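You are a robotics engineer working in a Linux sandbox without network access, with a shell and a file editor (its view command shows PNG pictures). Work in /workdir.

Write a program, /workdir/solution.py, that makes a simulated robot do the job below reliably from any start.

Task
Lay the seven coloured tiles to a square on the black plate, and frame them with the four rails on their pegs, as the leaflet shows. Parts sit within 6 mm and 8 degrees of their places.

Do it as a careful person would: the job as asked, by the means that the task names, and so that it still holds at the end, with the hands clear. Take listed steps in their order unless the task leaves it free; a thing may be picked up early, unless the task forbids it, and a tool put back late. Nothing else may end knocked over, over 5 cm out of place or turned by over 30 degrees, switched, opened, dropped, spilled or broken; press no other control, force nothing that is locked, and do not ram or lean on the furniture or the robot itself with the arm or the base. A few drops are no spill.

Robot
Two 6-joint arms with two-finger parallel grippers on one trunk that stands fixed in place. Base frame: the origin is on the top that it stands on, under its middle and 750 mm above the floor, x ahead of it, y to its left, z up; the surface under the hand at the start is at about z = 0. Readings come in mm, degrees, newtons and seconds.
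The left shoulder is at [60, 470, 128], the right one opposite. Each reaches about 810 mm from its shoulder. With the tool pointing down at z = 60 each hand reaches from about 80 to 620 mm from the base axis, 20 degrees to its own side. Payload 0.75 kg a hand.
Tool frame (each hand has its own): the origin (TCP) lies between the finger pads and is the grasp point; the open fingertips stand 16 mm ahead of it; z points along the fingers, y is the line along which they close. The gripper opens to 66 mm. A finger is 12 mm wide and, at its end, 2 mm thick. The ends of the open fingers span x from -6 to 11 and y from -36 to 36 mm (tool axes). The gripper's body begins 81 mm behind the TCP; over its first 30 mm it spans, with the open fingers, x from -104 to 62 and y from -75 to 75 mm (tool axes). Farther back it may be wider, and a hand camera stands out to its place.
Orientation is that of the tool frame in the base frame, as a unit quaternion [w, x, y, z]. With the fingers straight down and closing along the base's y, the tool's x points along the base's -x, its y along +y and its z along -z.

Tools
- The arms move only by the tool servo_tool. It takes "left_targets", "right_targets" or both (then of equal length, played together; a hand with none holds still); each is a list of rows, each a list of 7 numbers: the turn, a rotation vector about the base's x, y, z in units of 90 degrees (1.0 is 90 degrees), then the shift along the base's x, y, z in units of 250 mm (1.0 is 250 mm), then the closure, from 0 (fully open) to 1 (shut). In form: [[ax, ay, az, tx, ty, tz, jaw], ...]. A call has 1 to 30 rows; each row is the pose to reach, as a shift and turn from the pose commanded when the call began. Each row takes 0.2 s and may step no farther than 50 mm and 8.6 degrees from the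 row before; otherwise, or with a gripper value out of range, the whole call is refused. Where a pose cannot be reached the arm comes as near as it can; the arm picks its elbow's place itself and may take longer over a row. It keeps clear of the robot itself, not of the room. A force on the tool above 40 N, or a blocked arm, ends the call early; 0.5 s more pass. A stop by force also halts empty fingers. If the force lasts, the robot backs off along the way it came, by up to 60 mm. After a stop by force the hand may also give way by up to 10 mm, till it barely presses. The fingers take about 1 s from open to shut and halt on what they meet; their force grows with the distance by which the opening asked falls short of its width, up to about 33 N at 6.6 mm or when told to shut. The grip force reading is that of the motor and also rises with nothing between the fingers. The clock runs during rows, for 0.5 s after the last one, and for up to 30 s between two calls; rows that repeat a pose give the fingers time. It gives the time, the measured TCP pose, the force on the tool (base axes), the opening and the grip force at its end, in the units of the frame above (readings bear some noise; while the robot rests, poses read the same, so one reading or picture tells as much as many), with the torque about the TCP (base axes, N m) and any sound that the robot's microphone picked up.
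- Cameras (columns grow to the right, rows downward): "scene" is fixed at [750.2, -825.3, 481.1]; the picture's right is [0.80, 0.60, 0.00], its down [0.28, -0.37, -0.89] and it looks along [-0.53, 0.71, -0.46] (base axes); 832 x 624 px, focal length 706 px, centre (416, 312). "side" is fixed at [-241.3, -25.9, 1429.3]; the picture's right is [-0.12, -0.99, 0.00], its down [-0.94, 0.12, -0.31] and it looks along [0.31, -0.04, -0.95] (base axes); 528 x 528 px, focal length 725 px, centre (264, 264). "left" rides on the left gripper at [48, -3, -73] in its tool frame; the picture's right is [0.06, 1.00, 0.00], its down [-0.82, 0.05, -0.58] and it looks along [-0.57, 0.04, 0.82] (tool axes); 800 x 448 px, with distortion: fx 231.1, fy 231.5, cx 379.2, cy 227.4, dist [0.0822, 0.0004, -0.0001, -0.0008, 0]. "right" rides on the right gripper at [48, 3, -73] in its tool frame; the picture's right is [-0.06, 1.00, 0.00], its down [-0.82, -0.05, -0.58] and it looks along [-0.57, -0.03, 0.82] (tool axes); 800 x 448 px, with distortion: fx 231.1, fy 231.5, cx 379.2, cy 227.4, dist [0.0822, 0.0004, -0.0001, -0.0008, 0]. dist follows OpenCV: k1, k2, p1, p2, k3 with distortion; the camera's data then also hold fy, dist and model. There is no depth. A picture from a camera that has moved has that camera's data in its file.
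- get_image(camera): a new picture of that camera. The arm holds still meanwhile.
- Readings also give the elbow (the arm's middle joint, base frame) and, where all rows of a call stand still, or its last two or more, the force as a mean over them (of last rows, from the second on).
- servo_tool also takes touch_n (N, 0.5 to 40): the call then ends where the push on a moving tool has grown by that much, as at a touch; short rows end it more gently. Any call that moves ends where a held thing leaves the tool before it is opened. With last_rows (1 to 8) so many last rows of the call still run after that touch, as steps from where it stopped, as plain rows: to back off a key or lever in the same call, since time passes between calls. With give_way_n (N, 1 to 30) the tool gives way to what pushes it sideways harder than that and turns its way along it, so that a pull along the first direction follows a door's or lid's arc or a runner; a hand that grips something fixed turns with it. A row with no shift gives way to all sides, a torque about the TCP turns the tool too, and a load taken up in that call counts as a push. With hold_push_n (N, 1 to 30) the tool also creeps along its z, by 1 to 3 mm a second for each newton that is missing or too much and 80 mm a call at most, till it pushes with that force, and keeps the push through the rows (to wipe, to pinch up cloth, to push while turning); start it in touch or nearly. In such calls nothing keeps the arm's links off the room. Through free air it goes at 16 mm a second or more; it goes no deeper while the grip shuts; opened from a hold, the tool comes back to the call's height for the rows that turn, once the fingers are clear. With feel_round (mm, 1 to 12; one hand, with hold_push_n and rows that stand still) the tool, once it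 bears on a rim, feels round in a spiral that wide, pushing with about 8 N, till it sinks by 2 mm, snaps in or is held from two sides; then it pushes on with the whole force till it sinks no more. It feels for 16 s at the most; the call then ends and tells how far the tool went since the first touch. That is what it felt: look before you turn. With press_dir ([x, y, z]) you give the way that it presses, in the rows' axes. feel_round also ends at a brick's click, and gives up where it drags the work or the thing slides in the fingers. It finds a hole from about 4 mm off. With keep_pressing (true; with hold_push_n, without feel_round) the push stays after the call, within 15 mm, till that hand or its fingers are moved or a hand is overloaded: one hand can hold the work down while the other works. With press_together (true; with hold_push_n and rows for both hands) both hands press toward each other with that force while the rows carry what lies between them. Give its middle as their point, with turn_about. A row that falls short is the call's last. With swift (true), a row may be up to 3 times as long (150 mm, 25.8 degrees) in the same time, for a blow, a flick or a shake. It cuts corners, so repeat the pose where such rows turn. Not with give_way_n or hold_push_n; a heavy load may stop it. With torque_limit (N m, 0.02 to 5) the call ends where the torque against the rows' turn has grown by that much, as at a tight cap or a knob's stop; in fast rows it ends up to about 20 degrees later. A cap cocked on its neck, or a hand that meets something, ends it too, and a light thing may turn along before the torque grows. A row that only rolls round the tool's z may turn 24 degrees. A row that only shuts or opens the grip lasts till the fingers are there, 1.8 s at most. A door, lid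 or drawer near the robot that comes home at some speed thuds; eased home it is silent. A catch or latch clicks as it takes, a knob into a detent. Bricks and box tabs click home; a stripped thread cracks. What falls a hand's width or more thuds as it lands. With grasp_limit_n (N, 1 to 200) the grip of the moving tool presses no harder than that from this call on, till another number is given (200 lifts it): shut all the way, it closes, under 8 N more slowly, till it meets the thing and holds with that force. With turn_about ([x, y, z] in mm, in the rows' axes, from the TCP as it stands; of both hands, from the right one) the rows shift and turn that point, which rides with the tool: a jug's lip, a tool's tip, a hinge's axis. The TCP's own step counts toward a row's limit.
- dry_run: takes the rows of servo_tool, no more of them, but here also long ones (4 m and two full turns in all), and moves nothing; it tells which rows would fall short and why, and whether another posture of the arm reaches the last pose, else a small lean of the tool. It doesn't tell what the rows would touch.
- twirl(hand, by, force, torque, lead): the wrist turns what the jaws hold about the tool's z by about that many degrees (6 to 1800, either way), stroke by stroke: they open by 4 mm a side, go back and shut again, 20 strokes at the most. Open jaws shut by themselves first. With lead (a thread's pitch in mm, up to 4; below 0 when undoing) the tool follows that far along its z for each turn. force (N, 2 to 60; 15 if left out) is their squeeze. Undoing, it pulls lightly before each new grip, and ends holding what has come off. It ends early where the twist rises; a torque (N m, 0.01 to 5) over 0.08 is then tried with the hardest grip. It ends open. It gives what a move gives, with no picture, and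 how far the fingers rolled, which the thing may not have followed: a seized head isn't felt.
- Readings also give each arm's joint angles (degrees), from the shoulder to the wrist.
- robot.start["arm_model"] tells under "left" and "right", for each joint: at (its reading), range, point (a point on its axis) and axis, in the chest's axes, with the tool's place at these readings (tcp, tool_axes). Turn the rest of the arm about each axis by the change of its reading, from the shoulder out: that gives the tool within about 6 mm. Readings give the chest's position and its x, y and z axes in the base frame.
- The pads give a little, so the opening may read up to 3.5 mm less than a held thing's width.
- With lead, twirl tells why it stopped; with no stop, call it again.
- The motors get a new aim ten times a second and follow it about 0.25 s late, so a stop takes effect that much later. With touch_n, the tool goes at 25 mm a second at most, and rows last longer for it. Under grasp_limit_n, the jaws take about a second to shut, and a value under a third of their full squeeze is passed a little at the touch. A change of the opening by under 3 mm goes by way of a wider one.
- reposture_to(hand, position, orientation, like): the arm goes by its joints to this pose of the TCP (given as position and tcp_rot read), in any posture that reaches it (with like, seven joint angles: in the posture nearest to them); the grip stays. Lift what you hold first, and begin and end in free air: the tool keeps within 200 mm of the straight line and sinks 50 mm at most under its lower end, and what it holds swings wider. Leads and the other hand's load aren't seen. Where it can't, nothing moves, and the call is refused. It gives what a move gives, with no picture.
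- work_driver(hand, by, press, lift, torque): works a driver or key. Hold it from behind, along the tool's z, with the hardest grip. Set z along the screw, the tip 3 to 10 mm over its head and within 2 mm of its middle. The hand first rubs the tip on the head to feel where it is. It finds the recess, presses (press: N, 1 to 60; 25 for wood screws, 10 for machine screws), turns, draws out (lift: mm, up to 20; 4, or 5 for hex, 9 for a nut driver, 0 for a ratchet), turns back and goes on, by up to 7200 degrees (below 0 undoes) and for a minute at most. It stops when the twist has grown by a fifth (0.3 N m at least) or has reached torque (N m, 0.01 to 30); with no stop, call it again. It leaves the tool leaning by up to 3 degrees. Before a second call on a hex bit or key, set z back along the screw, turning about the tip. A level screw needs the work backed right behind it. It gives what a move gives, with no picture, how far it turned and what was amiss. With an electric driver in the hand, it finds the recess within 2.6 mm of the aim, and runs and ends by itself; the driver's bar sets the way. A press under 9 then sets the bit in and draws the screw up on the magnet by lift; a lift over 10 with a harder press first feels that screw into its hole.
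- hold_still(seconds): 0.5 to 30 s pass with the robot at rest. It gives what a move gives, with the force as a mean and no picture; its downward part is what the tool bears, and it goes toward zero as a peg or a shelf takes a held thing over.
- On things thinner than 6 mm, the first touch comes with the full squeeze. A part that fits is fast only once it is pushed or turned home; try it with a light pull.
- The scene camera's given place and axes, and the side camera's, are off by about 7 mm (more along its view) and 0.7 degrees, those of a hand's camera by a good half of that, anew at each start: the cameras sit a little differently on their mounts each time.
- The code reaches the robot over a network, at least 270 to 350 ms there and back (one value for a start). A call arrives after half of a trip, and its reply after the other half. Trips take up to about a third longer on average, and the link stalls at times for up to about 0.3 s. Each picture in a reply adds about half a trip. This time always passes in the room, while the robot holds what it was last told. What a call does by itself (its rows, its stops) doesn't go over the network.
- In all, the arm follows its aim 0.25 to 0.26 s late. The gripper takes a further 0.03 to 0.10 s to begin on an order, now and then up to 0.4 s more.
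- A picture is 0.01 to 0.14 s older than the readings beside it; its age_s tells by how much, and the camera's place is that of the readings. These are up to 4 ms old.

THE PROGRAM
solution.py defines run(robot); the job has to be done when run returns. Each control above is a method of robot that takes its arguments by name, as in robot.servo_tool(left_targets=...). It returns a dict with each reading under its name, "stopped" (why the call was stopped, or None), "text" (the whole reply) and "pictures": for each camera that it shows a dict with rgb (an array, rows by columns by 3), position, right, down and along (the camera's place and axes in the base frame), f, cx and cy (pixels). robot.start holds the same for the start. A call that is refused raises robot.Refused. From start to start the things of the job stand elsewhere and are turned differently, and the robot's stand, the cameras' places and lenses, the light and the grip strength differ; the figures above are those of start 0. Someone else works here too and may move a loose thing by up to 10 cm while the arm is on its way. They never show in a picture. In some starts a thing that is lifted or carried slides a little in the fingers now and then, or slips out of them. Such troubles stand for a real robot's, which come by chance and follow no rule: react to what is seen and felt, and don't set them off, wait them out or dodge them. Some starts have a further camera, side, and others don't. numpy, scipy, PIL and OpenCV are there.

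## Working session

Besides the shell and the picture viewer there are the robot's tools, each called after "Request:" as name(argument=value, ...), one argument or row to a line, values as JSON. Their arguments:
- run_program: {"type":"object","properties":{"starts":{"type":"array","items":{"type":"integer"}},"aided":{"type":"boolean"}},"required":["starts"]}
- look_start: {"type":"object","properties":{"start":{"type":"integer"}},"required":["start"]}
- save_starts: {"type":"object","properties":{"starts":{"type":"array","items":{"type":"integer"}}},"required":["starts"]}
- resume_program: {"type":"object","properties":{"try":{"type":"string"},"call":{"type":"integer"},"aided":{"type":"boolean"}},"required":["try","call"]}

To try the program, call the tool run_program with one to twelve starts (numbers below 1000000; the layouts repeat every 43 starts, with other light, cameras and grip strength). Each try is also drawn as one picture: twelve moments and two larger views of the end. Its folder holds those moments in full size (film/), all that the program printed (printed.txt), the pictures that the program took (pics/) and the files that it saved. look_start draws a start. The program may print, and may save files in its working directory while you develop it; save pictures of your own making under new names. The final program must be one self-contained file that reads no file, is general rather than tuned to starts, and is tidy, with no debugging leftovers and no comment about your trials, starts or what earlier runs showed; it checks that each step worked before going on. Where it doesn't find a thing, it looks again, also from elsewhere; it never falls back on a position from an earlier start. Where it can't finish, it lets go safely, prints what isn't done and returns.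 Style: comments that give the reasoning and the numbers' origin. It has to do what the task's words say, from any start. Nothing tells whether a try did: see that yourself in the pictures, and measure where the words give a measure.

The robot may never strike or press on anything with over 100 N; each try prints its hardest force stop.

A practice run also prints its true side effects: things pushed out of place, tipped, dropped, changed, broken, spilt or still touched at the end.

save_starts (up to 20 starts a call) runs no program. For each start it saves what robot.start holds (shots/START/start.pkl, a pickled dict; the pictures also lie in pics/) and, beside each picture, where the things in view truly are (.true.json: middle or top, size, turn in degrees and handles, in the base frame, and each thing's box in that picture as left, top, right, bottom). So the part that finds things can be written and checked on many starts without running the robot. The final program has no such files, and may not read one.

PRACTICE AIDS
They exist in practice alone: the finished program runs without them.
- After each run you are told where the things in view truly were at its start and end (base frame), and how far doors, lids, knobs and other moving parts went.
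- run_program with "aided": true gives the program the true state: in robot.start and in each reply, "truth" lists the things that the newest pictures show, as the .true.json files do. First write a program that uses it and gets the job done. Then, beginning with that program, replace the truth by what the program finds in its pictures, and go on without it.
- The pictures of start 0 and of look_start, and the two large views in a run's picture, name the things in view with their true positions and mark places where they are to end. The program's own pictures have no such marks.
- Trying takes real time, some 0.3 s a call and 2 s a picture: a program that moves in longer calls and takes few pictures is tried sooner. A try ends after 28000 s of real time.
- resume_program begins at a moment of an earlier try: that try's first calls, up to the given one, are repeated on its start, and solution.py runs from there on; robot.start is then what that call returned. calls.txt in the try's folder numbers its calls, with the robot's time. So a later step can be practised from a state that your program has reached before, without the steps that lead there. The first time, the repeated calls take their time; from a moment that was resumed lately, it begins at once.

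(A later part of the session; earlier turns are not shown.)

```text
truly, at the end (base frame, mm): frame rail middle [321.0, 148.0, 20.0], turned 0.0 degrees; frame rail middle [403.0, 84.0, 20.0], turned -90.0 degrees; frame rail middle [339.0, 1.0, 20.0], turned 0.0 degrees; frame rail middle [257.0, 66.0, 20.0], turned 90.0 degrees; large triangle tile middle [391.0, 71.0, 17.0], turned -141.0 degrees; large triangle tile middle [328.0, 14.0, 17.0], turned 129.0 degrees; small triangle tile middle [363.0, 133.0, 17.0], turned -141.0 degrees; small triangle tile middle [300.0, 74.0, 17.0], turned -141.0 degrees; parallelogram tile middle [282.0, 58.0, 17.0], turned -6.0 degrees; medium triangle tile middle [287.0, 121.0, 17.0], turned 129.0 degrees; square tile middle [330.0, 104.0, 17.0], turned 45.0 degrees; read button middle [266.0, -417.0, 34.0], slid to -0.0 (shut 0.0, open 3.0); colour reader switch middle [335.0, -417.0, 33.0], turned to -12.0 degrees (shut -12.0, open 12.0); colour reader middle [300.0, -375.0, 14.0], turned -90.0 degrees; timer start button middle [230.0, -539.0, 28.0], slid to -0.0 (shut 0.0, open 3.0); tangram tray middle [275.0, 525.0, 5.0], turned -90.0 degrees
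truly, parts that move: read button slides from 0 (shut) to 3 (open) mm: -0 at the start, -0 to -0 on the way, -0 at the end; colour reader switch turns from -12 (shut) to 12 (open) degrees: -12 at the start, -12 to -12 on the way, -12 at the end; timer start button slides from 0 (shut) to 3 (open) mm: -0 at the start, -0 to -0 on the way, -0 at the end; turntable switch turns from -12 (shut) to 12 (open) degrees: -12 at the start, -12 to -12 on the way, -12 at the end; turntable plate turns from 0 (shut) to 360 (open) degrees: -0 at the start, -0 to -0 on the way, -0 at the end
Looking again, since the right hand was stopped on its way down: stopped in row 6 (right hand): the held thing left the tool; the commanded pose is now the measured one.
Looking again, since the red tile slipped out of the fingers.
Looking again, since the red tile slipped out of the fingers.
Not in place: the purple tile.

start 198: the program ran to its end; ended at 2038 s after 944 calls; force stops 0; side effects: none; picture: runs/040_start198/film.png
truly, at the start (base frame, mm): frame rail middle [315.0, -160.0, 16.0], turned -90.0 degrees; frame rail middle [115.0, -251.0, 6.0], turned -104.0 degrees; frame rail middle [475.0, 191.0, 6.0], turned 91.0 degrees; frame rail middle [527.0, -253.0, 6.0], turned -139.0 degrees; large triangle tile middle [201.0, 325.0, 3.0], turned -173.0 degrees; large triangle tile middle [336.0, 368.0, 3.0], turned -91.0 degrees; small triangle tile middle [209.0, -86.0, 3.0], turned 75.0 degrees; small triangle tile middle [595.0, 332.0, 3.0], turned 77.0 degrees; parallelogram tile middle [236.0, -218.0, 3.0], turned -82.0 degrees; medium triangle tile middle [281.0, 225.0, 3.0], turned -82.0 degrees; square tile middle [172.0, 98.0, 3.0],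 turned 1.0 degrees; rail board middle [390.0, -160.0, 5.0], turned -90.0 degrees; frame plate middle [330.0, 75.0, 11.0], turned -90.0 degrees; colour reader middle [300.0, -375.0, 14.0], turned -90.0 degrees; tangram leaflet middle [603.0, 44.0, 133.0], turned -88.0 degrees; read button middle [266.0, -417.0, 34.0], slid to -0.0 (shut 0.0, open 3.0)
truly, at the end (base frame, mm): frame rail middle [404.0, 84.0, 20.0], turned -90.0 degrees; frame rail middle [340.0, 1.0, 20.0], turned -180.0 degrees; frame rail middle [257.0, 65.0, 20.0], turned -90.0 degrees; frame rail middle [322.0, 148.0, 20.0], turned 0.0 degrees; large triangle tile middle [391.0, 71.0, 17.0], turned -141.0 degrees; large triangle tile middle [329.0, 14.0, 17.0], turned 129.0 degrees; small triangle tile middle [364.0, 135.0, 17.0], turned -140.0 degrees; small triangle tile middle [302.0, 75.0, 17.0], turned -141.0 degrees; parallelogram tile middle [284.0, 58.0, 17.0], turned -6.0 degrees; medium triangle tile middle [287.0, 120.0, 17.0], turned 129.0 degrees; square tile middle [331.0, 105.0, 17.0], turned -44.0 degrees; read button middle [266.0, -417.0, 34.0], slid to -0.0 (shut 0.0, open 3.0); colour reader switch middle [335.0, -417.0, 33.0], turned to -12.0 degrees (shut -12.0, open 12.0); colour reader middle [300.0, -375.0, 14.0], turned -90.0 degrees; timer start button middle [230.0, -539.0, 28.0], slid to -0.0 (shut 0.0, open 3.0); tangram tray middle [275.0, 525.0, 5.0], turned -90.0 degrees
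truly, parts that move: read button slides from 0 (shut) to 3 (open) mm: -0 at the start, -0 to -0 on the way, -0 at the end; colour reader switch turns from -12 (shut) to 12 (open) degrees: -12 at the start, -12 to -12 on the way, -12 at the end; timer start button slides from 0 (shut) to 3 (open) mm: -0 at the start, -0 to -0 on the way, -0 at the end; timer reset button slides from 0 (shut) to 3 (open) mm: -0 at the start, -0 to -0 on the way, -0 at the end; turntable switch turns from -12 (shut) to 12 (open) degrees: -12 at the start, -12 to -12 on the way, -12 at the end; turntable plate turns from 0 (shut) to 360 (open) degrees: -0 at the start, -0 to -0 on the way, -0 at the end
Looking again, since a rail slipped out of the fingers.
Looking again, since a rail slipped out of the fingers.
Looking again, since the left hand was stopped on its way down: stopped in row 10 (left hand): the held thing left the tool; the commanded pose is now the measured one.
Looking again, since a rail slipped out of the fingers.
Not in place: the purple tile.

start 185: the program ran to its end; ended at 1532 s after 679 calls; force stops 0; side effects: none; picture: runs/040_start185/film.png
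truly, at the start (base frame, mm): frame rail middle [124.0, -225.0, 6.0], turned -104.0 degrees; frame rail middle [315.0, -310.0, 16.0], turned -90.0 degrees; frame rail middle [366.0, -420.0, 10.0], turned -176.0 degrees; frame rail middle [415.0, -310.0, 16.0], turned -90.0 degrees; large triangle tile middle [153.0, 200.0, 3.0], turned 39.0 degrees; large triangle tile middle [418.0, 217.0, 3.0], turned 152.0 degrees; small triangle tile middle [100.0, 32.0, 3.0], turned -66.0 degrees; small triangle tile middle [186.0, 114.0, 3.0], turned -26.0 degrees; parallelogram tile middle [141.0, -355.0, 3.0], turned -65.0 degrees; medium triangle tile middle [299.0, 94.0, 3.0], turned -91.0 degrees; square tile middle [276.0, 171.0, 3.0], turned -42.0 degrees; frame plate middle [280.0, -75.0, 11.0], turned -90.0 degrees; rail board middle [340.0, -310.0, 5.0], turned -90.0 degrees; colour reader middle [250.0, -525.0, 14.0], turned -90.0 degrees; colour reader switch middle [285.0, -567.0, 33.0], turned to -12.0 degrees (shut -12.0, open 12.0); read button middle [216.0, -567.0, 34.0], slid to -0.0 (shut 0.0, open 3.0)
truly, at the end (base frame, mm): frame rail middle [289.0, -148.0, 20.0], turned 180.0 degrees; frame rail middle [354.0, -66.0, 20.0], turned 90.0 degrees; frame rail middle [271.0, -1.0, 20.0], turned 0.0 degrees; frame rail middle [207.0, -84.0, 20.0], turned 90.0 degrees; large triangle tile middle [341.0, -79.0, 17.0], turned -141.0 degrees; large triangle tile middle [279.0, -136.0, 17.0], turned 129.0 degrees; small triangle tile middle [313.0, -16.0, 17.0], turned -142.0 degrees; small triangle tile middle [250.0, -76.0, 17.0], turned -141.0 degrees; parallelogram tile middle [233.0, -92.0, 17.0], turned 174.0 degrees; medium triangle tile middle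 [237.0, -29.0, 17.0], turned 129.0 degrees; square tile middle [280.0, -45.0, 17.0], turned -45.0 degrees; colour reader middle [250.0, -525.0, 14.0], turned -90.0 degrees; colour reader switch middle [285.0, -567.0, 33.0], turned to -12.0 degrees (shut -12.0, open 12.0); read button middle [216.0, -567.0, 34.0], slid to -0.0 (shut 0.0, open 3.0); tangram tray middle [225.0, 375.0, 5.0], turned -90.0 degrees; wooden cube middle [375.0, 395.0, 15.0], turned -110.0 degrees
truly, parts that move: colour reader switch turns from -12 (shut) to 12 (open) degrees: -12 at the start, -12 to -12 on the way, -12 at the end; read button slides from 0 (shut) to 3 (open) mm: -0 at the start, -0 to -0 on the way, -0 at the end; posting box lid turns from 0 (shut) to 105 (open) degrees: -0 at the start, -0 to -0 on the way, -0 at the end; turntable switch turns from -12 (shut) to 12 (open) degrees: -12 at the start, -12 to -12 on the way, -12 at the end; turntable plate turns from 0 (shut) to 360 (open) degrees: -0 at the start, -0 to -0 on the way, -0 at the end
The square is laid and framed.

start 190: the program ran to its end; ended at 1901 s after 818 calls; force stops 0; side effects: none; picture: runs/040_start190/film.png
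truly, at the start (base frame, mm): frame rail middle [383.0, -91.0, 9.0], turned 178.0 degrees; frame rail middle [359.0, -203.0, 16.0], turned -91.0 degrees; frame rail middle [409.0, -204.0, 16.0], turned -91.0 degrees; frame rail middle [478.0, -303.0, 16.0], turned -55.0 degrees; large triangle tile middle [199.0, 306.0, 3.0], turned 47.0 degrees; large triangle tile middle [524.0, 337.0, 3.0], turned -135.0 degrees; small triangle tile middle [123.0, -183.0, 3.0], turned 57.0 degrees; small triangle tile middle [207.0, 176.0, 3.0], turned 35.0 degrees; parallelogram tile middle [213.0, -279.0, 3.0], turned -106.0 degrees; medium triangle tile middle [337.0, 187.0, 3.0], turned -86.0 degrees; square tile middle [79.0, 137.0, 3.0], turned 56.0 degrees; frame plate middle [330.0, 25.0, 11.0], turned -90.0 degrees; rail board middle [384.0, -204.0, 5.0], turned -91.0 degrees; tangram leaflet middle [595.0, 10.0, 133.0], turned -90.0 degrees; colour reader middle [300.0, -425.0, 14.0], turned -90.0 degrees; colour reader switch middle [335.0, -467.0, 33.0], turned to -12.0 degrees (shut -12.0, open 12.0)
truly, at the end (base frame, mm): frame rail middle [257.0, 16.0, 20.0], turned 90.0 degrees; frame rail middle [404.0, 33.0, 20.0], turned 90.0 degrees; frame rail middle [339.0, -49.0, 20.0], turned 180.0 degrees; frame rail middle [322.0, 98.0, 20.0], turned 0.0 degrees; large triangle tile middle [391.0, 20.0, 17.0], turned -141.0 degrees; large triangle tile middle [329.0, -36.0, 17.0], turned 129.0 degrees; small triangle tile middle [365.0, 84.0, 17.0], turned -141.0 degrees; small triangle tile middle [302.0, 25.0, 17.0], turned -141.0 degrees; parallelogram tile middle [284.0, 8.0, 17.0], turned 174.0 degrees; medium triangle tile middle [286.0, 69.0, 17.0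], turned 129.0 degrees; square tile middle [331.0, 55.0, 17.0], turned 135.0 degrees; read button middle [266.0, -467.0, 34.0], slid to -0.0 (shut 0.0, open 3.0); colour reader switch middle [335.0, -467.0, 33.0], turned to -12.0 degrees (shut -12.0, open 12.0); colour reader middle [300.0, -425.0, 14.0], turned -90.0 degrees; tangram tray middle [275.0, 475.0, 5.0], turned -90.0 degrees; wooden cube middle [415.0, 425.0, 15.0], turned -78.0 degrees
truly, parts that move: colour reader switch turns from -12 (shut) to 12 (open) degrees: -12 at the start, -12 to -12 on the way, -12 at the end; read button slides from 0 (shut) to 3 (open) mm: -0 at the start, -0 to -0 on the way, -0 at the end; turntable switch turns from -12 (shut) to 12 (open) degrees: -12 at the start, -12 to -12 on the way, -12 at the end; timer start button slides from 0 (shut) to 3 (open) mm: -0 at the start, -0 to -0 on the way, -0 at the end; turntable plate turns from 0 (shut) to 360 (open) degrees: -0 at the start, -0 to -0 on the way, -0 at the end
Looking again, since a rail does not go onto its pegs.
Looking again, since the yellow tile is no longer where it was.
Looking again, since the fingers did not close on a rail.
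The square is laid and framed.

start 177: the program ran to its end; ended at 1473 s after 752 calls; force stops 0; side effects: none; picture: runs/040_start177/film.png
truly, at the start (base frame, mm): frame rail middle [89.0, -243.0, 6.0], turned -71.0 degrees; frame rail middle [300.0, -289.0, 16.0], turned 116.0 degrees; frame rail middle [415.0, -310.0, 16.0], turned -90.0 degrees; frame rail middle [520.0, -343.0, 13.0], turned -13.0 degrees; large triangle tile middle [292.0, 169.0, 3.0], turned 143.0 degrees; large triangle tile middle [427.0, 208.0, 3.0], turned -93.0 degrees; small triangle tile middle [94.0, -42.0, 3.0], turned -35.0 degrees; small triangle tile middle [167.0, 60.0, 3.0], turned 100.0 degrees; parallelogram tile middle [185.0, -298.0, 3.0], turned -13.0 degrees; medium triangle tile middle [422.0, 89.0, 3.0], turned 95.0 degrees; square tile middle [258.0, 97.0, 3.0], turned -27.0 degrees; frame plate middle [330.0, -75.0, 11.0], turned -90.0 degrees; rail board middle [390.0, -310.0, 5.0], turned -90.0 degrees; colour reader middle [300.0, -525.0, 14.0], turned -90.0 degrees; tangram leaflet middle [595.0, -90.0, 133.0], turned -90.0 degrees; colour reader switch middle [335.0, -567.0, 33.0], turned to -12.0 degrees (shut -12.0, open 12.0)
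truly, at the end (base frame, mm): frame rail middle [321.0, -1.0, 20.0], turned 0.0 degrees; frame rail middle [404.0, -66.0, 20.0], turned -90.0 degrees; frame rail middle [339.0, -148.0, 20.0], turned 0.0 degrees; frame rail middle [257.0, -84.0, 20.0], turned -90.0 degrees; large triangle tile middle [391.0, -79.0, 17.0], turned -141.0 degrees; large triangle tile middle [328.0, -135.0, 17.0], turned 129.0 degrees; small triangle tile middle [364.0, -15.0, 17.0], turned -141.0 degrees; small triangle tile middle [302.0, -75.0, 17.0], turned -141.0 degrees; parallelogram tile middle [284.0, -92.0, 17.0], turned -7.0 degrees; medium triangle tile middle [288.0, -28.0, 17.0], turned 129.0 degrees; square tile middle [331.0, -44.0, 17.0], turned -45.0 degrees; colour reader middle [300.0, -525.0, 14.0], turned -90.0 degrees; read button middle [266.0, -567.0, 34.0], slid to -0.0 (shut 0.0, open 3.0); tangram tray middle [275.0, 375.0, 5.0], turned -90.0 degrees; colour reader switch middle [335.0, -567.0, 33.0], turned to -12.0 degrees (shut -12.0, open 12.0); wooden cube middle [395.0, 465.0, 15.0], turned -55.0 degrees
truly, parts that move: colour reader switch turns from -12 (shut) to 12 (open) degrees: -12 at the start, -12 to -12 on the way, -12 at the end; posting box lid turns from 0 (shut) to 105 (open) degrees: -0 at the start, -0 to -0 on the way, -0 at the end; read button slides from 0 (shut) to 3 (open) mm: -0 at the start, -0 to -0 on the way, -0 at the end; turntable switch turns from -12 (shut) to 12 (open) degrees: -12 at the start, -12 to -12 on the way, -12 at the end; turntable plate turns from 0 (shut) to 360 (open) degrees: -0 at the start, -0 to -0 on the way, -0 at the end
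Looking again, since the right hand was stopped on its way down: stopped in row 12 (right hand): the held thing left the tool; the commanded pose is now the measured one.
Looking again, since the pink tile slipped out of the fingers.
Looking again, since a rail slipped out of the fingers.
The square is laid and framed.

start 174: the program ran to its end; ended at 1919 s after 824 calls; force stops 1, the hardest at 40 N; side effects: none; picture: runs/040_start174/film.png
truly, at the start (base frame, mm): frame rail middle [338.0, -318.0, 6.0], turned 1.0 degrees; frame rail middle [365.0, -206.0, 16.0], turned -90.0 degrees; frame rail middle [422.0, -215.0, 16.0], turned -84.0 degrees; frame rail middle [504.0, -291.0, 10.0], turned 69.0 degrees; large triangle tile middle [219.0, 315.0, 3.0], turned -96.0 degrees; large triangle tile middle [384.0, 303.0, 3.0], turned -87.0 degrees; small triangle tile middle [146.0, -19.0, 3.0], turned -132.0 degrees; small triangle tile middle [256.0, 217.0, 8.0], turned 71.0 degrees; parallelogram tile middle [187.0, -149.0, 3.0], turned 169.0 degrees; medium triangle tile middle [153.0, 100.0, 3.0], turned 42.0 degrees; square tile middle [253.0, 218.0, 3.0], turned -29.0 degrees; rail board middle [390.0, -206.0, 5.0], turned -90.0 degrees; frame plate middle [330.0, 25.0, 11.0], turned -90.0 degrees; colour reader middle [300.0, -425.0, 14.0], turned -90.0 degrees; tangram leaflet middle [595.0, 10.0, 133.0], turned -90.0 degrees; colour reader switch middle [335.0, -467.0, 33.0], turned to -12.0 degrees (shut -12.0, open 12.0)
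truly, at the end (base frame, mm): frame rail middle [340.0, -49.0, 20.0], turned 0.0 degrees; frame rail middle [404.0, 34.0, 20.0], turned -90.0 degrees; frame rail middle [321.0, 98.0, 20.0], turned 0.0 degrees; frame rail middle [257.0, 16.0, 20.0], turned -90.0 degrees; large triangle tile middle [391.0, 23.0, 17.0], turned -141.0 degrees; large triangle tile middle [329.0, -36.0, 17.0], turned 129.0 degrees; small triangle tile middle [365.0, 87.0, 17.0], turned -141.0 degrees; small triangle tile middle [303.0, 26.0, 17.0], turned -141.0 degrees; parallelogram tile middle [285.0, 9.0, 17.0], turned 175.0 degrees; medium triangle tile middle [286.0, 71.0, 17.0], turned 130.0 degrees; square tile middle [332.0, 57.0, 17.0], turned -45.0 degrees; read button middle [266.0, -467.0, 34.0], slid to -0.0 (shut 0.0, open 3.0); colour reader switch middle [335.0, -467.0, 33.0], turned to -12.0 degrees (shut -12.0, open 12.0); colour reader middle [300.0, -425.0, 14.0], turned -90.0 degrees; tangram tray middle [275.0, 475.0, 5.0], turned -90.0 degrees; timer start button middle [230.0, -589.0, 28.0], slid to -0.0 (shut 0.0, open 3.0)
truly, parts that move: colour reader switch turns from -12 (shut) to 12 (open) degrees: -12 at the start, -12 to -12 on the way, -12 at the end; read button slides from 0 (shut) to 3 (open) mm: -0 at the start, -0 to -0 on the way, -0 at the end; timer start button slides from 0 (shut) to 3 (open) mm: -0 at the start, -0 to -0 on the way, -0 at the end; turntable switch turns from -12 (shut) to 12 (open) degrees: -12 at the start, -12 to -12 on the way, -12 at the end; turntable plate turns from 0 (shut) to 360 (open) degrees: -0 at the start, -0 to -0 on the way, -0 at the end
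Looking again, since a rail is no longer where it was.
Looking again, since the fingers did not close on a rail.
Looking again, since the left hand was stopped on its way down: stopped in row 16 (left hand): the force on the tool passed its limit at 40 N (the readings are from after the stop); the commanded pose is now the measured one.
The square is laid and framed.

start 195: the program ran to its end; ended at 2061 s after 871 calls; force stops 0; side effects: none; picture: runs/040_start195/film.png
truly, at the start (base frame, mm): frame rail middle [241.0, -322.0, 6.0], turned -178.0 degrees; frame rail middle [423.0, -308.0, 15.0], turned -166.0 degrees; frame rail middle [492.0, -224.0, 16.0], turned -2.0 degrees; frame rail middle [207.0, -139.0, 6.0], turned 28.0 degrees; large triangle tile middle [173.0, 255.0, 3.0], turned -17.0 degrees; large triangle tile middle [426.0, 319.0, 3.0], turned -95.0 degrees; small triangle tile middle [125.0, -262.0, 5.0], turned 64.0 degrees; small triangle tile middle [109.0, 130.0, 3.0], turned 178.0 degrees; parallelogram tile middle [196.0, -261.0, 3.0], turned -95.0 degrees; medium triangle tile middle [369.0, 198.0, 3.0], turned -112.0 degrees; square tile middle [136.0, -38.0, 3.0], turned -55.0 degrees; frame plate middle [330.0, 25.0, 11.0], turned -90.0 degrees; colour reader switch middle [335.0, -467.0, 33.0], turned to -12.0 degrees (shut -12.0, open 12.0); colour reader middle [300.0, -425.0, 14.0], turned -90.0 degrees; read button middle [266.0, -467.0, 34.0], slid to -0.0 (shut 0.0, open 3.0); turntable switch middle [449.0, -470.0, 27.0], turned to -12.0 degrees (shut -12.0, open 12.0)
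truly, at the end (base frame, mm): frame rail middle [322.0, 98.0, 20.0], turned 0.0 degrees; frame rail middle [339.0, -49.0, 20.0], turned 180.0 degrees; frame rail middle [257.0, 16.0, 20.0], turned -90.0 degrees; frame rail middle [404.0, 33.0, 20.0], turned 90.0 degrees; large triangle tile middle [391.0, 20.0, 17.0], turned -141.0 degrees; large triangle tile middle [329.0, -36.0, 17.0], turned 129.0 degrees; small triangle tile middle [364.0, 84.0, 17.0], turned -141.0 degrees; small triangle tile middle [302.0, 24.0, 17.0], turned -141.0 degrees; parallelogram tile middle [284.0, 8.0, 17.0], turned 174.0 degrees; medium triangle tile middle [287.0, 70.0, 17.0], turned 128.0 degrees; square tile middle [331.0, 55.0, 17.0], turned -135.0 degrees; read button middle [266.0, -467.0, 34.0], slid to -0.0 (shut 0.0, open 3.0); colour reader switch middle [335.0, -467.0, 33.0], turned to -12.0 degrees (shut -12.0, open 12.0); colour reader middle [300.0, -425.0, 14.0], turned -90.0 degrees; tangram tray middle [275.0, 475.0, 5.0], turned -90.0 degrees; wooden cube middle [415.0, 425.0, 15.0], turned -78.0 degrees
truly, parts that move: colour reader switch turns from -12 (shut) to 12 (open) degrees: -12 at the start, -12 to -12 on the way, -12 at the end; read button slides from 0 (shut) to 3 (open) mm: -0 at the start, -0 to -0 on the way, -0 at the end; turntable switch turns from -12 (shut) to 12 (open) degrees: -12 at the start, -12 to -12 on the way, -12 at the end; timer start button slides from 0 (shut) to 3 (open) mm: -0 at the start, -0 to -0 on the way, -0 at the end; turntable plate turns from 0 (shut) to 360 (open) degrees: -0 at the start, -0 to -0 on the way, -0 at the end
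Looking again, since a rail is no longer where it was.
Looking again, since the yellow tile slipped out of the fingers.
Looking again, since the left hand was stopped on its way down: stopped in row 13 (left hand): the held thing left the tool; the commanded pose is now the measured one.
Looking again, since the yellow tile slipped out of the fingers.
Looking again, since the yellow tile left the proper place.
Looking again, since the left hand does not come down where it should.
Looking again, since the fingers did not close on the yellow tile.
Looking again, since the red tile cannot be slid into its place.
Looking again, since the fingers did not close on the red tile.
Looking again, since the purple tile slipped out of the fingers.
Looking again, since seen from close by, a rail needs another grasp.
The square is laid and framed.

start 191: the program ran to its end; ended at 1962 s after 860 calls; force stops 0; side effects: none; picture: runs/040_start191/film.png
truly, at the start (base frame, mm): frame rail middle [334.0, -131.0, 16.0], turned -119.0 degrees; frame rail middle [177.0, -114.0, 9.0], turned -46.0 degrees; frame rail middle [408.0, -177.0, 16.0], turned -88.0 degrees; frame rail middle [458.0, -175.0, 16.0], turned -88.0 degrees; large triangle tile middle [109.0, 327.0, 3.0], turned -80.0 degrees; large triangle tile middle [482.0, 377.0, 3.0], turned 82.0 degrees; small triangle tile middle [158.0, 127.0, 3.0], turned -45.0 degrees; small triangle tile middle [258.0, 309.0, 3.0], turned -58.0 degrees; parallelogram tile middle [167.0, -227.0, 3.0], turned -115.0 degrees; medium triangle tile middle [385.0, 279.0, 3.0], turned 179.0 degrees; square tile middle [226.0, -110.0, 3.0], turned -87.0 degrees; frame plate middle [330.0, 75.0, 11.0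], turned -90.0 degrees; rail board middle [383.0, -178.0, 5.0], turned -88.0 degrees; tangram leaflet middle [595.0, 60.0, 133.0], turned -90.0 degrees; colour reader middle [300.0, -375.0, 14.0], turned -90.0 degrees; colour reader switch middle [335.0, -417.0, 33.0], turned to -12.0 degrees (shut -12.0, open 12.0)
truly, at the end (base frame, mm): frame rail middle [340.0, 1.0, 20.0], turned 180.0 degrees; frame rail middle [322.0, 148.0, 20.0], turned 180.0 degrees; frame rail middle [404.0, 84.0, 20.0], turned 90.0 degrees; frame rail middle [257.0, 66.0, 20.0], turned 90.0 degrees; large triangle tile middle [391.0, 71.0, 17.0], turned -141.0 degrees; large triangle tile middle [329.0, 14.0, 17.0], turned 129.0 degrees; small triangle tile middle [364.0, 134.0, 17.0], turned -141.0 degrees; small triangle tile middle [301.0, 73.0, 17.0], turned -141.0 degrees; parallelogram tile middle [283.0, 57.0, 17.0], turned 174.0 degrees; medium triangle tile middle [287.0, 120.0, 17.0], turned 129.0 degrees; square tile middle [331.0, 105.0, 17.0], turned -135.0 degrees; read button middle [266.0, -417.0, 34.0], slid to -0.0 (shut 0.0, open 3.0); colour reader switch middle [335.0, -417.0, 33.0], turned to -12.0 degrees (shut -12.0, open 12.0); colour reader middle [300.0, -375.0, 14.0], turned -90.0 degrees; timer start button middle [230.0, -539.0, 28.0], slid to -0.0 (shut 0.0, open 3.0); tangram tray middle [275.0, 525.0, 5.0], turned -90.0 degrees
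truly, parts that move: colour reader switch turns from -12 (shut) to 12 (open) degrees: -12 at the start, -12 to -12 on the way, -12 at the end; read button slides from 0 (shut) to 3 (open) mm: -0 at the start, -0 to -0 on the way, -0 at the end; timer start button slides from 0 (shut) to 3 (open) mm: -0 at the start, -0 to -0 on the way, -0 at the end; turntable switch turns from -12 (shut) to 12 (open) degrees: -12 at the start, -12 to -12 on the way, -12 at the end; turntable plate turns from 0 (shut) to 360 (open) degrees: -0 at the start, -0 to -0 on the way, -0 at the end
Looking again, since the pink tile slipped out of the fingers.
Looking again, since the left hand was stopped on its way down: stopped in row 7 (left hand): the held thing left the tool; the commanded pose is now the measured one.
Looking again, since the blue tile slipped out of the fingers.
Looking again, since the left hand was stopped on its way down: stopped in row 10 (left hand): the held thing left the tool; the commanded pose is now the measured one.
Looking again, since the purple tile slipped out of the fingers.
Looking again, since the fingers did not close on the purple tile.
Looking again, since the left hand was stopped on its way down: stopped in row 10 (left hand): the held thing left the tool; the commanded pose is now the measured one.
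Looking again, since the green tile slipped out of the fingers.
The square is laid and framed.

start 197: the program ran to its end; ended at 1380 s after 631 calls; force stops 0; side effects: none; picture: runs/040_start197/film.png
truly, at the start (base frame, mm): frame rail middle [494.0, -286.0, 6.0], turned 37.0 degrees; frame rail middle [49.0, -220.0, 6.0], turned -106.0 degrees; frame rail middle [365.0, -210.0, 16.0], turned -90.0 degrees; frame rail middle [417.0, -139.0, 16.0], turned -95.0 degrees; large triangle tile middle [115.0, 280.0, 3.0], turned 106.0 degrees; large triangle tile middle [318.0, 318.0, 3.0], turned -80.0 degrees; small triangle tile middle [130.0, -130.0, 3.0], turned -180.0 degrees; small triangle tile middle [198.0, 170.0, 3.0], turned 6.0 degrees; parallelogram tile middle [185.0, -271.0, 3.0], turned -83.0 degrees; medium triangle tile middle [82.0, 131.0, 3.0], turned 149.0 degrees; square tile middle [108.0, -2.0, 3.0], turned -16.0 degrees; frame plate middle [280.0, 25.0, 11.0], turned -90.0 degrees; tangram leaflet middle [553.0, 40.0, 133.0], turned -90.0 degrees; rail board middle [340.0, -210.0, 5.0], turned -90.0 degrees; colour reader middle [250.0, -425.0, 14.0], turned -90.0 degrees; colour reader switch middle [285.0, -467.0, 33.0], turned to -12.0 degrees (shut -12.0, open 12.0)
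truly, at the end (base frame, mm): frame rail middle [271.0, 98.0, 20.0], turned 180.0 degrees; frame rail middle [289.0, -49.0, 20.0], turned 0.0 degrees; frame rail middle [354.0, 34.0, 20.0], turned 90.0 degrees; frame rail middle [207.0, 16.0, 20.0], turned -90.0 degrees; large triangle tile middle [341.0, 21.0, 17.0], turned -141.0 degrees; large triangle tile middle [278.0, -36.0, 17.0], turned 129.0 degrees; small triangle tile middle [314.0, 85.0, 17.0], turned -142.0 degrees; small triangle tile middle [251.0, 25.0, 17.0], turned -141.0 degrees; parallelogram tile middle [234.0, 8.0, 17.0], turned -6.0 degrees; medium triangle tile middle [236.0, 70.0, 17.0], turned 129.0 degrees; square tile middle [281.0, 55.0, 17.0], turned -45.0 degrees; colour reader switch middle [285.0, -467.0, 33.0], turned to -12.0 degrees (shut -12.0, open 12.0); read button middle [216.0, -467.0, 34.0], slid to -0.0 (shut 0.0, open 3.0); colour reader middle [250.0, -425.0, 14.0], turned -90.0 degrees; wooden cube middle [365.0, 425.0, 15.0], turned -78.0 degrees; tangram tray middle [225.0, 475.0, 5.0], turned -90.0 degrees
truly, parts that move: colour reader switch turns from -12 (shut) to 12 (open) degrees: -12 at the start, -12 to -12 on the way, -12 at the end; read button slides from 0 (shut) to 3 (open) mm: -0 at the start, -0 to -0 on the way, -0 at the end; turntable switch turns from -12 (shut) to 12 (open) degrees: -12 at the start, -12 to -12 on the way, -12 at the end; timer start button slides from 0 (shut) to 3 (open) mm: -0 at the start, -0 to -0 on the way, -0 at the end; turntable plate turns from 0 (shut) to 360 (open) degrees: -0 at the start, -0 to -0 on the way, -0 at the end
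Looking again, since the right hand was stopped on its way down: stopped in row 6 (right hand): the held thing left the tool; the commanded pose is now the measured one.
Looking again, since a rail slipped out of the fingers.
The square is laid and framed.
```

```bash
cd /workdir; ls; wc -l src/*; cat build.sh; cat src/pb_job.py
```

```text
__pycache__
build.sh
dev
pics
resume.sh
runs
sheet.py
shots
solution.py
src
start0
tab.py
v
   205 src/p1_geometry.py
   179 src/p2_camera.py
   179 src/p3_arm.py
   174 src/p4_plate.py
   159 src/p5_parts.py
   292 src/p6_scene.py
   173 src/p7_reach.py
   286 src/p8_hands.py
   187 src/p9_eyes.py
   237 src/pa_fetch.py
   314 src/pb_job.py
  2385 total
#!/bin/bash
# usage: build.sh [experiment file]  -> dev build; build.sh final -> clean build
cd /workdir
if [ "$1" = final ]; then cat src/p*.py | grep -v -E '^ *(note|keep)\(' > solution.py; else cat src/p*.py $1 dev/rec.py > solution.py; fi
cat src/p*.py > dev/lib.py; printf '\ndef note(*a): print(*[np.round(x,2) if isinstance(x,(float,np.ndarray)) else x for x in a])\n' >> dev/lib.py
python3 -m py_compile solution.py


# ------------------------------------------------------------------- the job

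SNUG = (1.0, -1.0)      # pushed into the first two rails' corner, the square lies that far (away, left) off centre
# Until the last tile is in, each waits this far from its place, so that the next one
# finds a gap of 2 mm or more on every side. The pegs leave 5.4 mm for that.
WAITING = {"pink": (1.0, 3.2), "blue": SNUG, "yellow": (-0.4, 2.6), "orange": (-1.8, -0.2),
           "red": (-4.0, 0.2), "purple": (-3.6, 3.6), "green": (-1.2, 1.2)}
LETTING_GO = 1.5        # each finger's way on release; for less, the jaws would first open wider
FAULTS = (Trouble, ValueError, cv2.error)       # a fit to a useless picture may fail in the last two ways


class Job(Fetcher):

    def hand_for(self, T):
        """The hand's pose that has the held part at T of the plate frame, as it now sits in the fingers."""
        hand = self.scene.plate.T @ T @ inv(self.grip)
        if self.planner.cost(self.active, hand, 3) == np.inf:
            raise Trouble(f"{self.held} has slid too far in the fingers")
        return hand

    def open_side(self, rail):
        """The way in which the rail gets away from the rails that it would touch in its place."""
        away = np.zeros(3)
        for other in self.scene.rails:
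            along, across, _ = apply(inv(rail.home), other.home[:3, 3])
            if other.laid and across < 100:
                away += (1, 0, 0) if along < 0 else (0, -1, 0)
        return (self.scene.plate.T @ rail.home)[:3, :3] @ away

    def lay_rail(self, rail):
        arm, end = self.fetch(rail, rail.home)
        entry = PEG_TOP - PLATE_TOP + 0.5
        # A rail clears its neighbours by half a millimetre and meets them before it meets the pegs.
        # So it comes in at a slant; once it is beside them, they only guide it.
        slant = 0.45 * self.open_side(rail)
        self.hover(arm, self.hand_for(end))
        # The pegs' bevels catch an error of a millimetre. Feeling round would drag the loose plate
        # along, so a miss is tried anew: as measured at first, then a little to each side.
        stuck = 0
        for shift in np.vstack([np.zeros((3, 2)), ring(0.9, 4), ring(1.5, 5)]):
            if stuck > 2:
                raise Trouble("a rail stops halfway down its pegs")
            arm.land(self.hand_for(raised(end, entry + 13)), 1.0, slant)
            self.look(arm)
            seat = self.hand_for(moved(end, (*shift, 0)))
            self.rehearse(arm, raised(seat, entry), 8, slant)
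            miss = arm.land(raised(seat, entry), 0.0, slant)
            note("  entry", shift, miss, arm.force)
            if norm(miss[:2]) > 1.4 or miss[2] > 2.8:
                continue
            # Only a rail that has begun to sink is pressed further: on a peg's head it would swing in the fingers.
            for height, reached in ((3.0, 6.0), (-2.0, 2.5)):
                arm.go(raised(seat, height), step=2.0, trust=0.0)
                note("  seat", height, arm.hand[:3, 3] - seat[:3, 3], arm.force)
                if arm.hand[2, 3] - seat[2, 3] > reached:
                    stuck += height < 0
                    break
            else:
                self.look(arm)
                note("  seated", self.offset(rail), tilt_of(inv(self.scene.plate.T) @ rail.T) / DEG)
                if self.in_place(rail):
                    self.release(arm, 4)
                    rail.T, rail.laid = self.scene.plate.T @ end, True
                    return
        raise Trouble("a rail does not go onto its pegs")

    def mounted(self, home):
        return any(rail.laid and np.allclose(rail.home, home) for rail in self.scene.rails)

    def mount_rail(self, home):
        """Lay the handiest loose rail at this place."""
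        loose = [rail for rail in self.scene.rails if not rail.laid]
        for rail in loose:
            rail.home = home

        def effort(rail):
            direct = self.direct_ways(rail, self.ways_to_take(rail), home)
            return min([self.effort(rail) + 8] + [way[0] for way in direct]) + 20 * len(self.scene.lying_on(rail))

        self.lay_rail(min(loose, key=effort))
        self.inspect()
        keep(self)

    def staging(self, part, goal):
        """The pose nearest to the goal at which there is room to let go of the held tile; both in the plate frame."""
        scene, width = self.scene, self.grasp.width
        others = scene.low_things(part, scene.plate, scene.board)
        goal = scene.plate.T @ goal
        shifts = Grid(-14, 14.1, -14, 14.1, 0.25).points
        outline = hull(apply(goal, part.corners))
        room = np.min([gap_between(outline, body.footprint, shifts) for body in others], axis=0)
        tips = apply(inv(self.grip), at_height(box(-TIP_HALF, TIP_HALF, -width / 2, width / 2), 0))[:, 2].min()
        ways = []
        # Lower is gentler. Where it is tight, the fingertips stay above the tiles, or above the pegs as well.
        for least in (1.5, TILE_HEIGHT + 1.7, PEG_TOP - PLATE_TOP + 1.5):
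            height = max(1.2, least - tips)
            hand = raised(goal, height) @ inv(self.grip)
            fingers = finger_room(hand, (width, width + 2 * LETTING_GO), others, shifts)
            cost = 0.05 * norm(shifts, axis=-1) + 0.05 * height + 60 * ramp(np.minimum(room, fingers), 2.5, -7.5) ** 2
            i = np.unravel_index(cost.argmin(), cost.shape)
            ways.append((cost[i], moved(goal, (*shifts[i], height))))
            note("  staging", float(height), shifts[i], "room", float(room[i]), float(fingers[i]), float(cost[i]))
        return inv(scene.plate.T) @ cheapest(ways)[0][1]

    def lay_tile(self, part):
        scene = self.scene
        # Pink is pushed at a slant, so it starts as far to the left as it has to stay off the rail.
        shift = (-8.0, 11.5) if part.name == "pink" else WAITING[part.name]
        arm, end = self.fetch(part, moved(part.home, (*shift, 0)))
        others, width = scene.low_things(part, scene.plate, scene.board), self.grasp.width
        self.hover(arm, self.hand_for(end))
        for attempt in range(6):
            arm.land(raised(self.hand_for(self.staging(part, end)), 16), 1.0)
            self.look(arm)
            T = self.hand_for(self.staging(part, end))
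            self.rehearse(arm, T, 12)
            miss = arm.land(T, 0.0)
            self.feel(arm)
            part.T = arm.hand @ self.grip
            room = min(gap_between(part.footprint, body.footprint) for body in others)
            fingers = finger_room(arm.hand, (width, width + 2 * LETTING_GO), others)
            note("  land", miss, "room", float(room), float(fingers), self.offset(part), "force", arm.force)
            if norm(miss[:2]) < 2.5 and miss[2] < 2 and min(room, fingers) > 0.9 - 0.2 * attempt:
                self.release(arm, LETTING_GO)
                part.T, part.laid = part.resting(part.T, PLATE_TOP, 0), True
                return self.inspect()
        raise Trouble(f"{part} does not come down clear of its neighbours")

    def pushes(self, goals, tolerance):
        """(part, goal, side) for each push that would bring a tile nearer to its goal, the longest first.

        Those from the near side go ahead: else purple wedges red against blue, and red's tip swings out.
        """
        found = []
        for part, shift in goals.items():
            place = self.place_of(part)
            goal = min(part.alike(moved(part.home, (*shift, 0))), key=lambda T: abs(yaw_of(inv(T) @ place)))
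            for i, n in enumerate(part.normals[:-2]):
                ends = at_height(part.outline[[i, (i + 1) % len(part.outline)]], 0)
                out = apply(inv(goal) @ place, 0.85 * ends + 0.15 * ends[::-1]) @ n - part.offsets[i]
                if out.max() > tolerance and out.mean() > 0:
                    aim = goal if shift == SNUG else self.way_point(part, goal, n)
                    found.append((2.5 * goal[0, :3] @ n - out.max(), part, aim, i))
        return [way[1:] for way in cheapest(found)]

    def way_point(self, part, goal, n):
        """Where to push the side with the normal n, so that one more push on another side reaches the goal.

        Pushes at an obtuse angle partly undo each other: the first goes that much farther, if there is room.
        """
        error = (inv(goal) @ self.place_of(part))[:2, 3]
        others = self.scene.low_things(part, self.scene.plate, self.scene.board)
        for m in part.normals[:-2]:
            if -0.9 < m @ n < -0.1:
                first, second = np.linalg.solve(np.c_[n, m][:2], error)
                T = goal @ flat(*second * m[:2])
                there = hull(apply(self.scene.plate.T @ T, part.corners))
                if 0 < first < 24 and second > 0 and min(gap_between(there, body.footprint) for body in others) > 1:
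                    return T
        return goal

    def nudge(self, part, goal, i, beyond):
        """Push side i of the tile to where it belongs, and that much beyond. False if no finger fits in."""
        scene = self.scene
        error = inv(goal) @ self.place_of(part)
        n, height = part.normals[i], 2.6
        along = np.cross((0, 0, 1), n)
        ends = at_height(part.outline[[i, (i + 1) % len(part.outline)]], 0) @ along
        direction = -goal[:3, :3] @ n
        # A push through the middle squares the tile up. If it is too short for that, the end that stands out
        # is pushed: the farther off the middle, the more the tile turns (its radius of gyration is about 18 mm).
        askew = yaw_of(error)
        best = -np.sign(askew) * min(18 ** 2 * abs(askew) / max(error[:3, 3] @ n, 0.3), 30)
        others = scene.low_things(part, scene.plate, scene.board)
        ways = []
        for slide, flip in product(np.arange(-36, 37, 1.5), (0, np.pi)):
            if ends[0] + 7 < slide < ends[1] - 7:
                point = n * part.offsets[i] + slide * along
                x, y = np.array([along, n]) @ apply(error, point) - (slide, part.offsets[i])
                out = y + x * np.tan(askew) + max(TIP_HALF * abs(np.tan(askew)) - 0.5, 0)
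                back = out + 3.0 + finger_thickness(TILE_HEIGHT - height)
                lift = 0 if self.lies_flat(part) else max(apply(error, point)[2], 0)     # it may ride on a neighbour
                tip = goal @ hand_pose(point + back * n + (0, 0, height + lift), np.arctan2(along[1], along[0]) + flip)
                gap, front, T = 2 * (out + 3.0 + beyond), int(np.sign(tip[:3, 1] @ direction)), scene.plate.T @ tip
                # The pushing finger may meet other tiles at the very end of its way, and move them too.
                room = min(finger_room(T, (0, gap + 2), others, sides=(-front,)),
                           finger_room(T, (0, gap - 2 * beyond - 3), others, sides=(front,)))
                cost = abs(slide - best) / 4 + ramp(room, 3, 1)
                ways += [(cost + self.planner.cost(arm, T) + (arm is not self.active)
                          + abs(yaw_of(inv(T) @ arm.hand)) / 4, arm, tip, lift) for arm in self.arms if room > 1.2]
        if not cheapest(ways):
            return False

        def stroke(hand):
            T = inv(goal) @ hand
            return 2 * (T[:3, 3] @ n - part.offsets[i] - finger_thickness(TILE_HEIGHT + lift - T[2, 3]) + beyond)

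        _, arm, tip, lift = cheapest(ways)[0]
        note("nudge", part.name, i, arm.name, float(cheapest(ways)[0][0]), float(beyond), "at", float((inv(goal) @ tip)[:3, 3] @ along), "from", self.offset(part))
        self.push(arm, tip, stroke)
        part.T = moved(part.T, scene.plate.T[:3, :3] @ direction * max(error[:3, 3] @ n, 0))
        return True

    def tidy(self, goals, tolerance, rounds):
        """Slide laid tiles to their goals. Where they end against the rails, they are pushed firmly."""
        done = []
        for _ in range(rounds):
            for part, goal, i in self.pushes(goals, tolerance):
                firm, again = goals[part] == SNUG, done.count((part, i))
                if again < 2 and self.nudge(part, goal, i, 1.2 * firm + 0.6 * again):
                    done.append((part, i))
                    self.inspect()
                    break
            else:
                break
        for part, shift in goals.items():
            x, y, _, yaw = self.offset(part)
            if not self.lies_flat(part) or norm(np.subtract((x, y), shift)) > 7 or abs(yaw) > 10:
                part.laid = False
                raise Trouble(f"{part} cannot be slid into its place")

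    def overhang(self, home):
        """How far the tiles reach into a rail's place."""
        return RAIL_HALF[1] - min(apply(inv(home) @ self.place_of(part), part.corners)[:, 1].min()
                                  for part in self.scene.tiles.values())

    def build(self):
        """The leaflet's steps in order; what is done already is passed over."""
        scene, goals = self.scene, {}
        self.find_all()
        self.inspect()
        self.clear_laid()
        for home in RAIL_HOMES[:2]:
            if not self.mounted(home):
                self.mount_rail(home)
        for name, part in scene.tiles.items():
            if not part.laid:
                self.tidy(goals, 1.3, 6)
                keep(self)
                self.lay_tile(part)
                keep(self)
            goals[part] = WAITING[name]
            if name == "blue":
                goals[scene.tiles["pink"]] = SNUG
        for home in RAIL_HOMES[2:]:
            if not self.mounted(home):
                wide = any(self.overhang(place) > -0.4 for place in RAIL_HOMES if not self.mounted(place))
                self.tidy(dict.fromkeys(goals, SNUG), 0.8 if wide else 4, 12)
                note("overhang", [round(float(self.overhang(h)), 2) for h in RAIL_HOMES])
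                keep(self)
                if self.overhang(home) > 0.6:       # the play of the rail's holes
                    raise Trouble("the tiles do not close up enough for the last rails")
                self.mount_rail(home)

    def not_done(self):
        """The parts that are not within the task's 6 mm and 8 degrees."""
        return [part for part in self.scene.parts
                if not (part.laid and norm(self.offset(part)[:3]) < 6 and abs(self.offset(part)[3]) < 8)]

    def recover(self):
        """Get the hand up and empty after a step that went wrong; its grasp is less liked from now on."""
        arm = self.active
        if self.grasp:
            self.grasp.cost += 1.5
        if arm:
            arm.rise(max(TRAVEL_HEIGHT - arm.hand[2, 3], 12))
            if self.held:
                self.look(arm)
                self.set_down(arm, self.free_place(arm, self.held, inv(self.grip)))
            arm.set_gap(OPEN)
        self.grasp = None

    def let_go(self):
        """The last resort: lower what is held until it touches, and leave it there."""
        arm = self.active
        if self.held:
            arm.go(raised(arm.hand, -arm.hand[2, 3]), step=10, touch_n=10)
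            self.release(arm, 5)

    def work(self, refused):
        """Go on after each trouble from where things then stand, until one and the same keeps coming back."""
        troubles = []
        while len(troubles) < 30 and max(map(troubles.count, troubles), default=0) < 6:
            try:
                if troubles:
                    self.recover()
                if self.scene.anchor is None:
                    self.get_to_know()
                self.build()
                break
            except (*FAULTS, refused) as trouble:
                print(f"Looking again, since {trouble}.")
                note("TROUBLE", trouble, "" if isinstance(trouble, Trouble) else __import__("traceback").format_exc())
                troubles.append(str(trouble))

    def get_clear(self, refused):
        """End with empty hands, out of the way."""
        for step in (self.recover, self.let_go, self.park):
            try:
                step()
            except (*FAULTS, refused) as trouble:
                print(f"While getting clear: {trouble}.")


def run(robot):
    job = Job(robot)
    try:
        job.work(robot.Refused)
    finally:
        job.get_clear(robot.Refused)
    missing = job.not_done()
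    print("Not in place: " + ", ".join(map(str, missing)) + "." if missing else "The square is laid and framed.")
```

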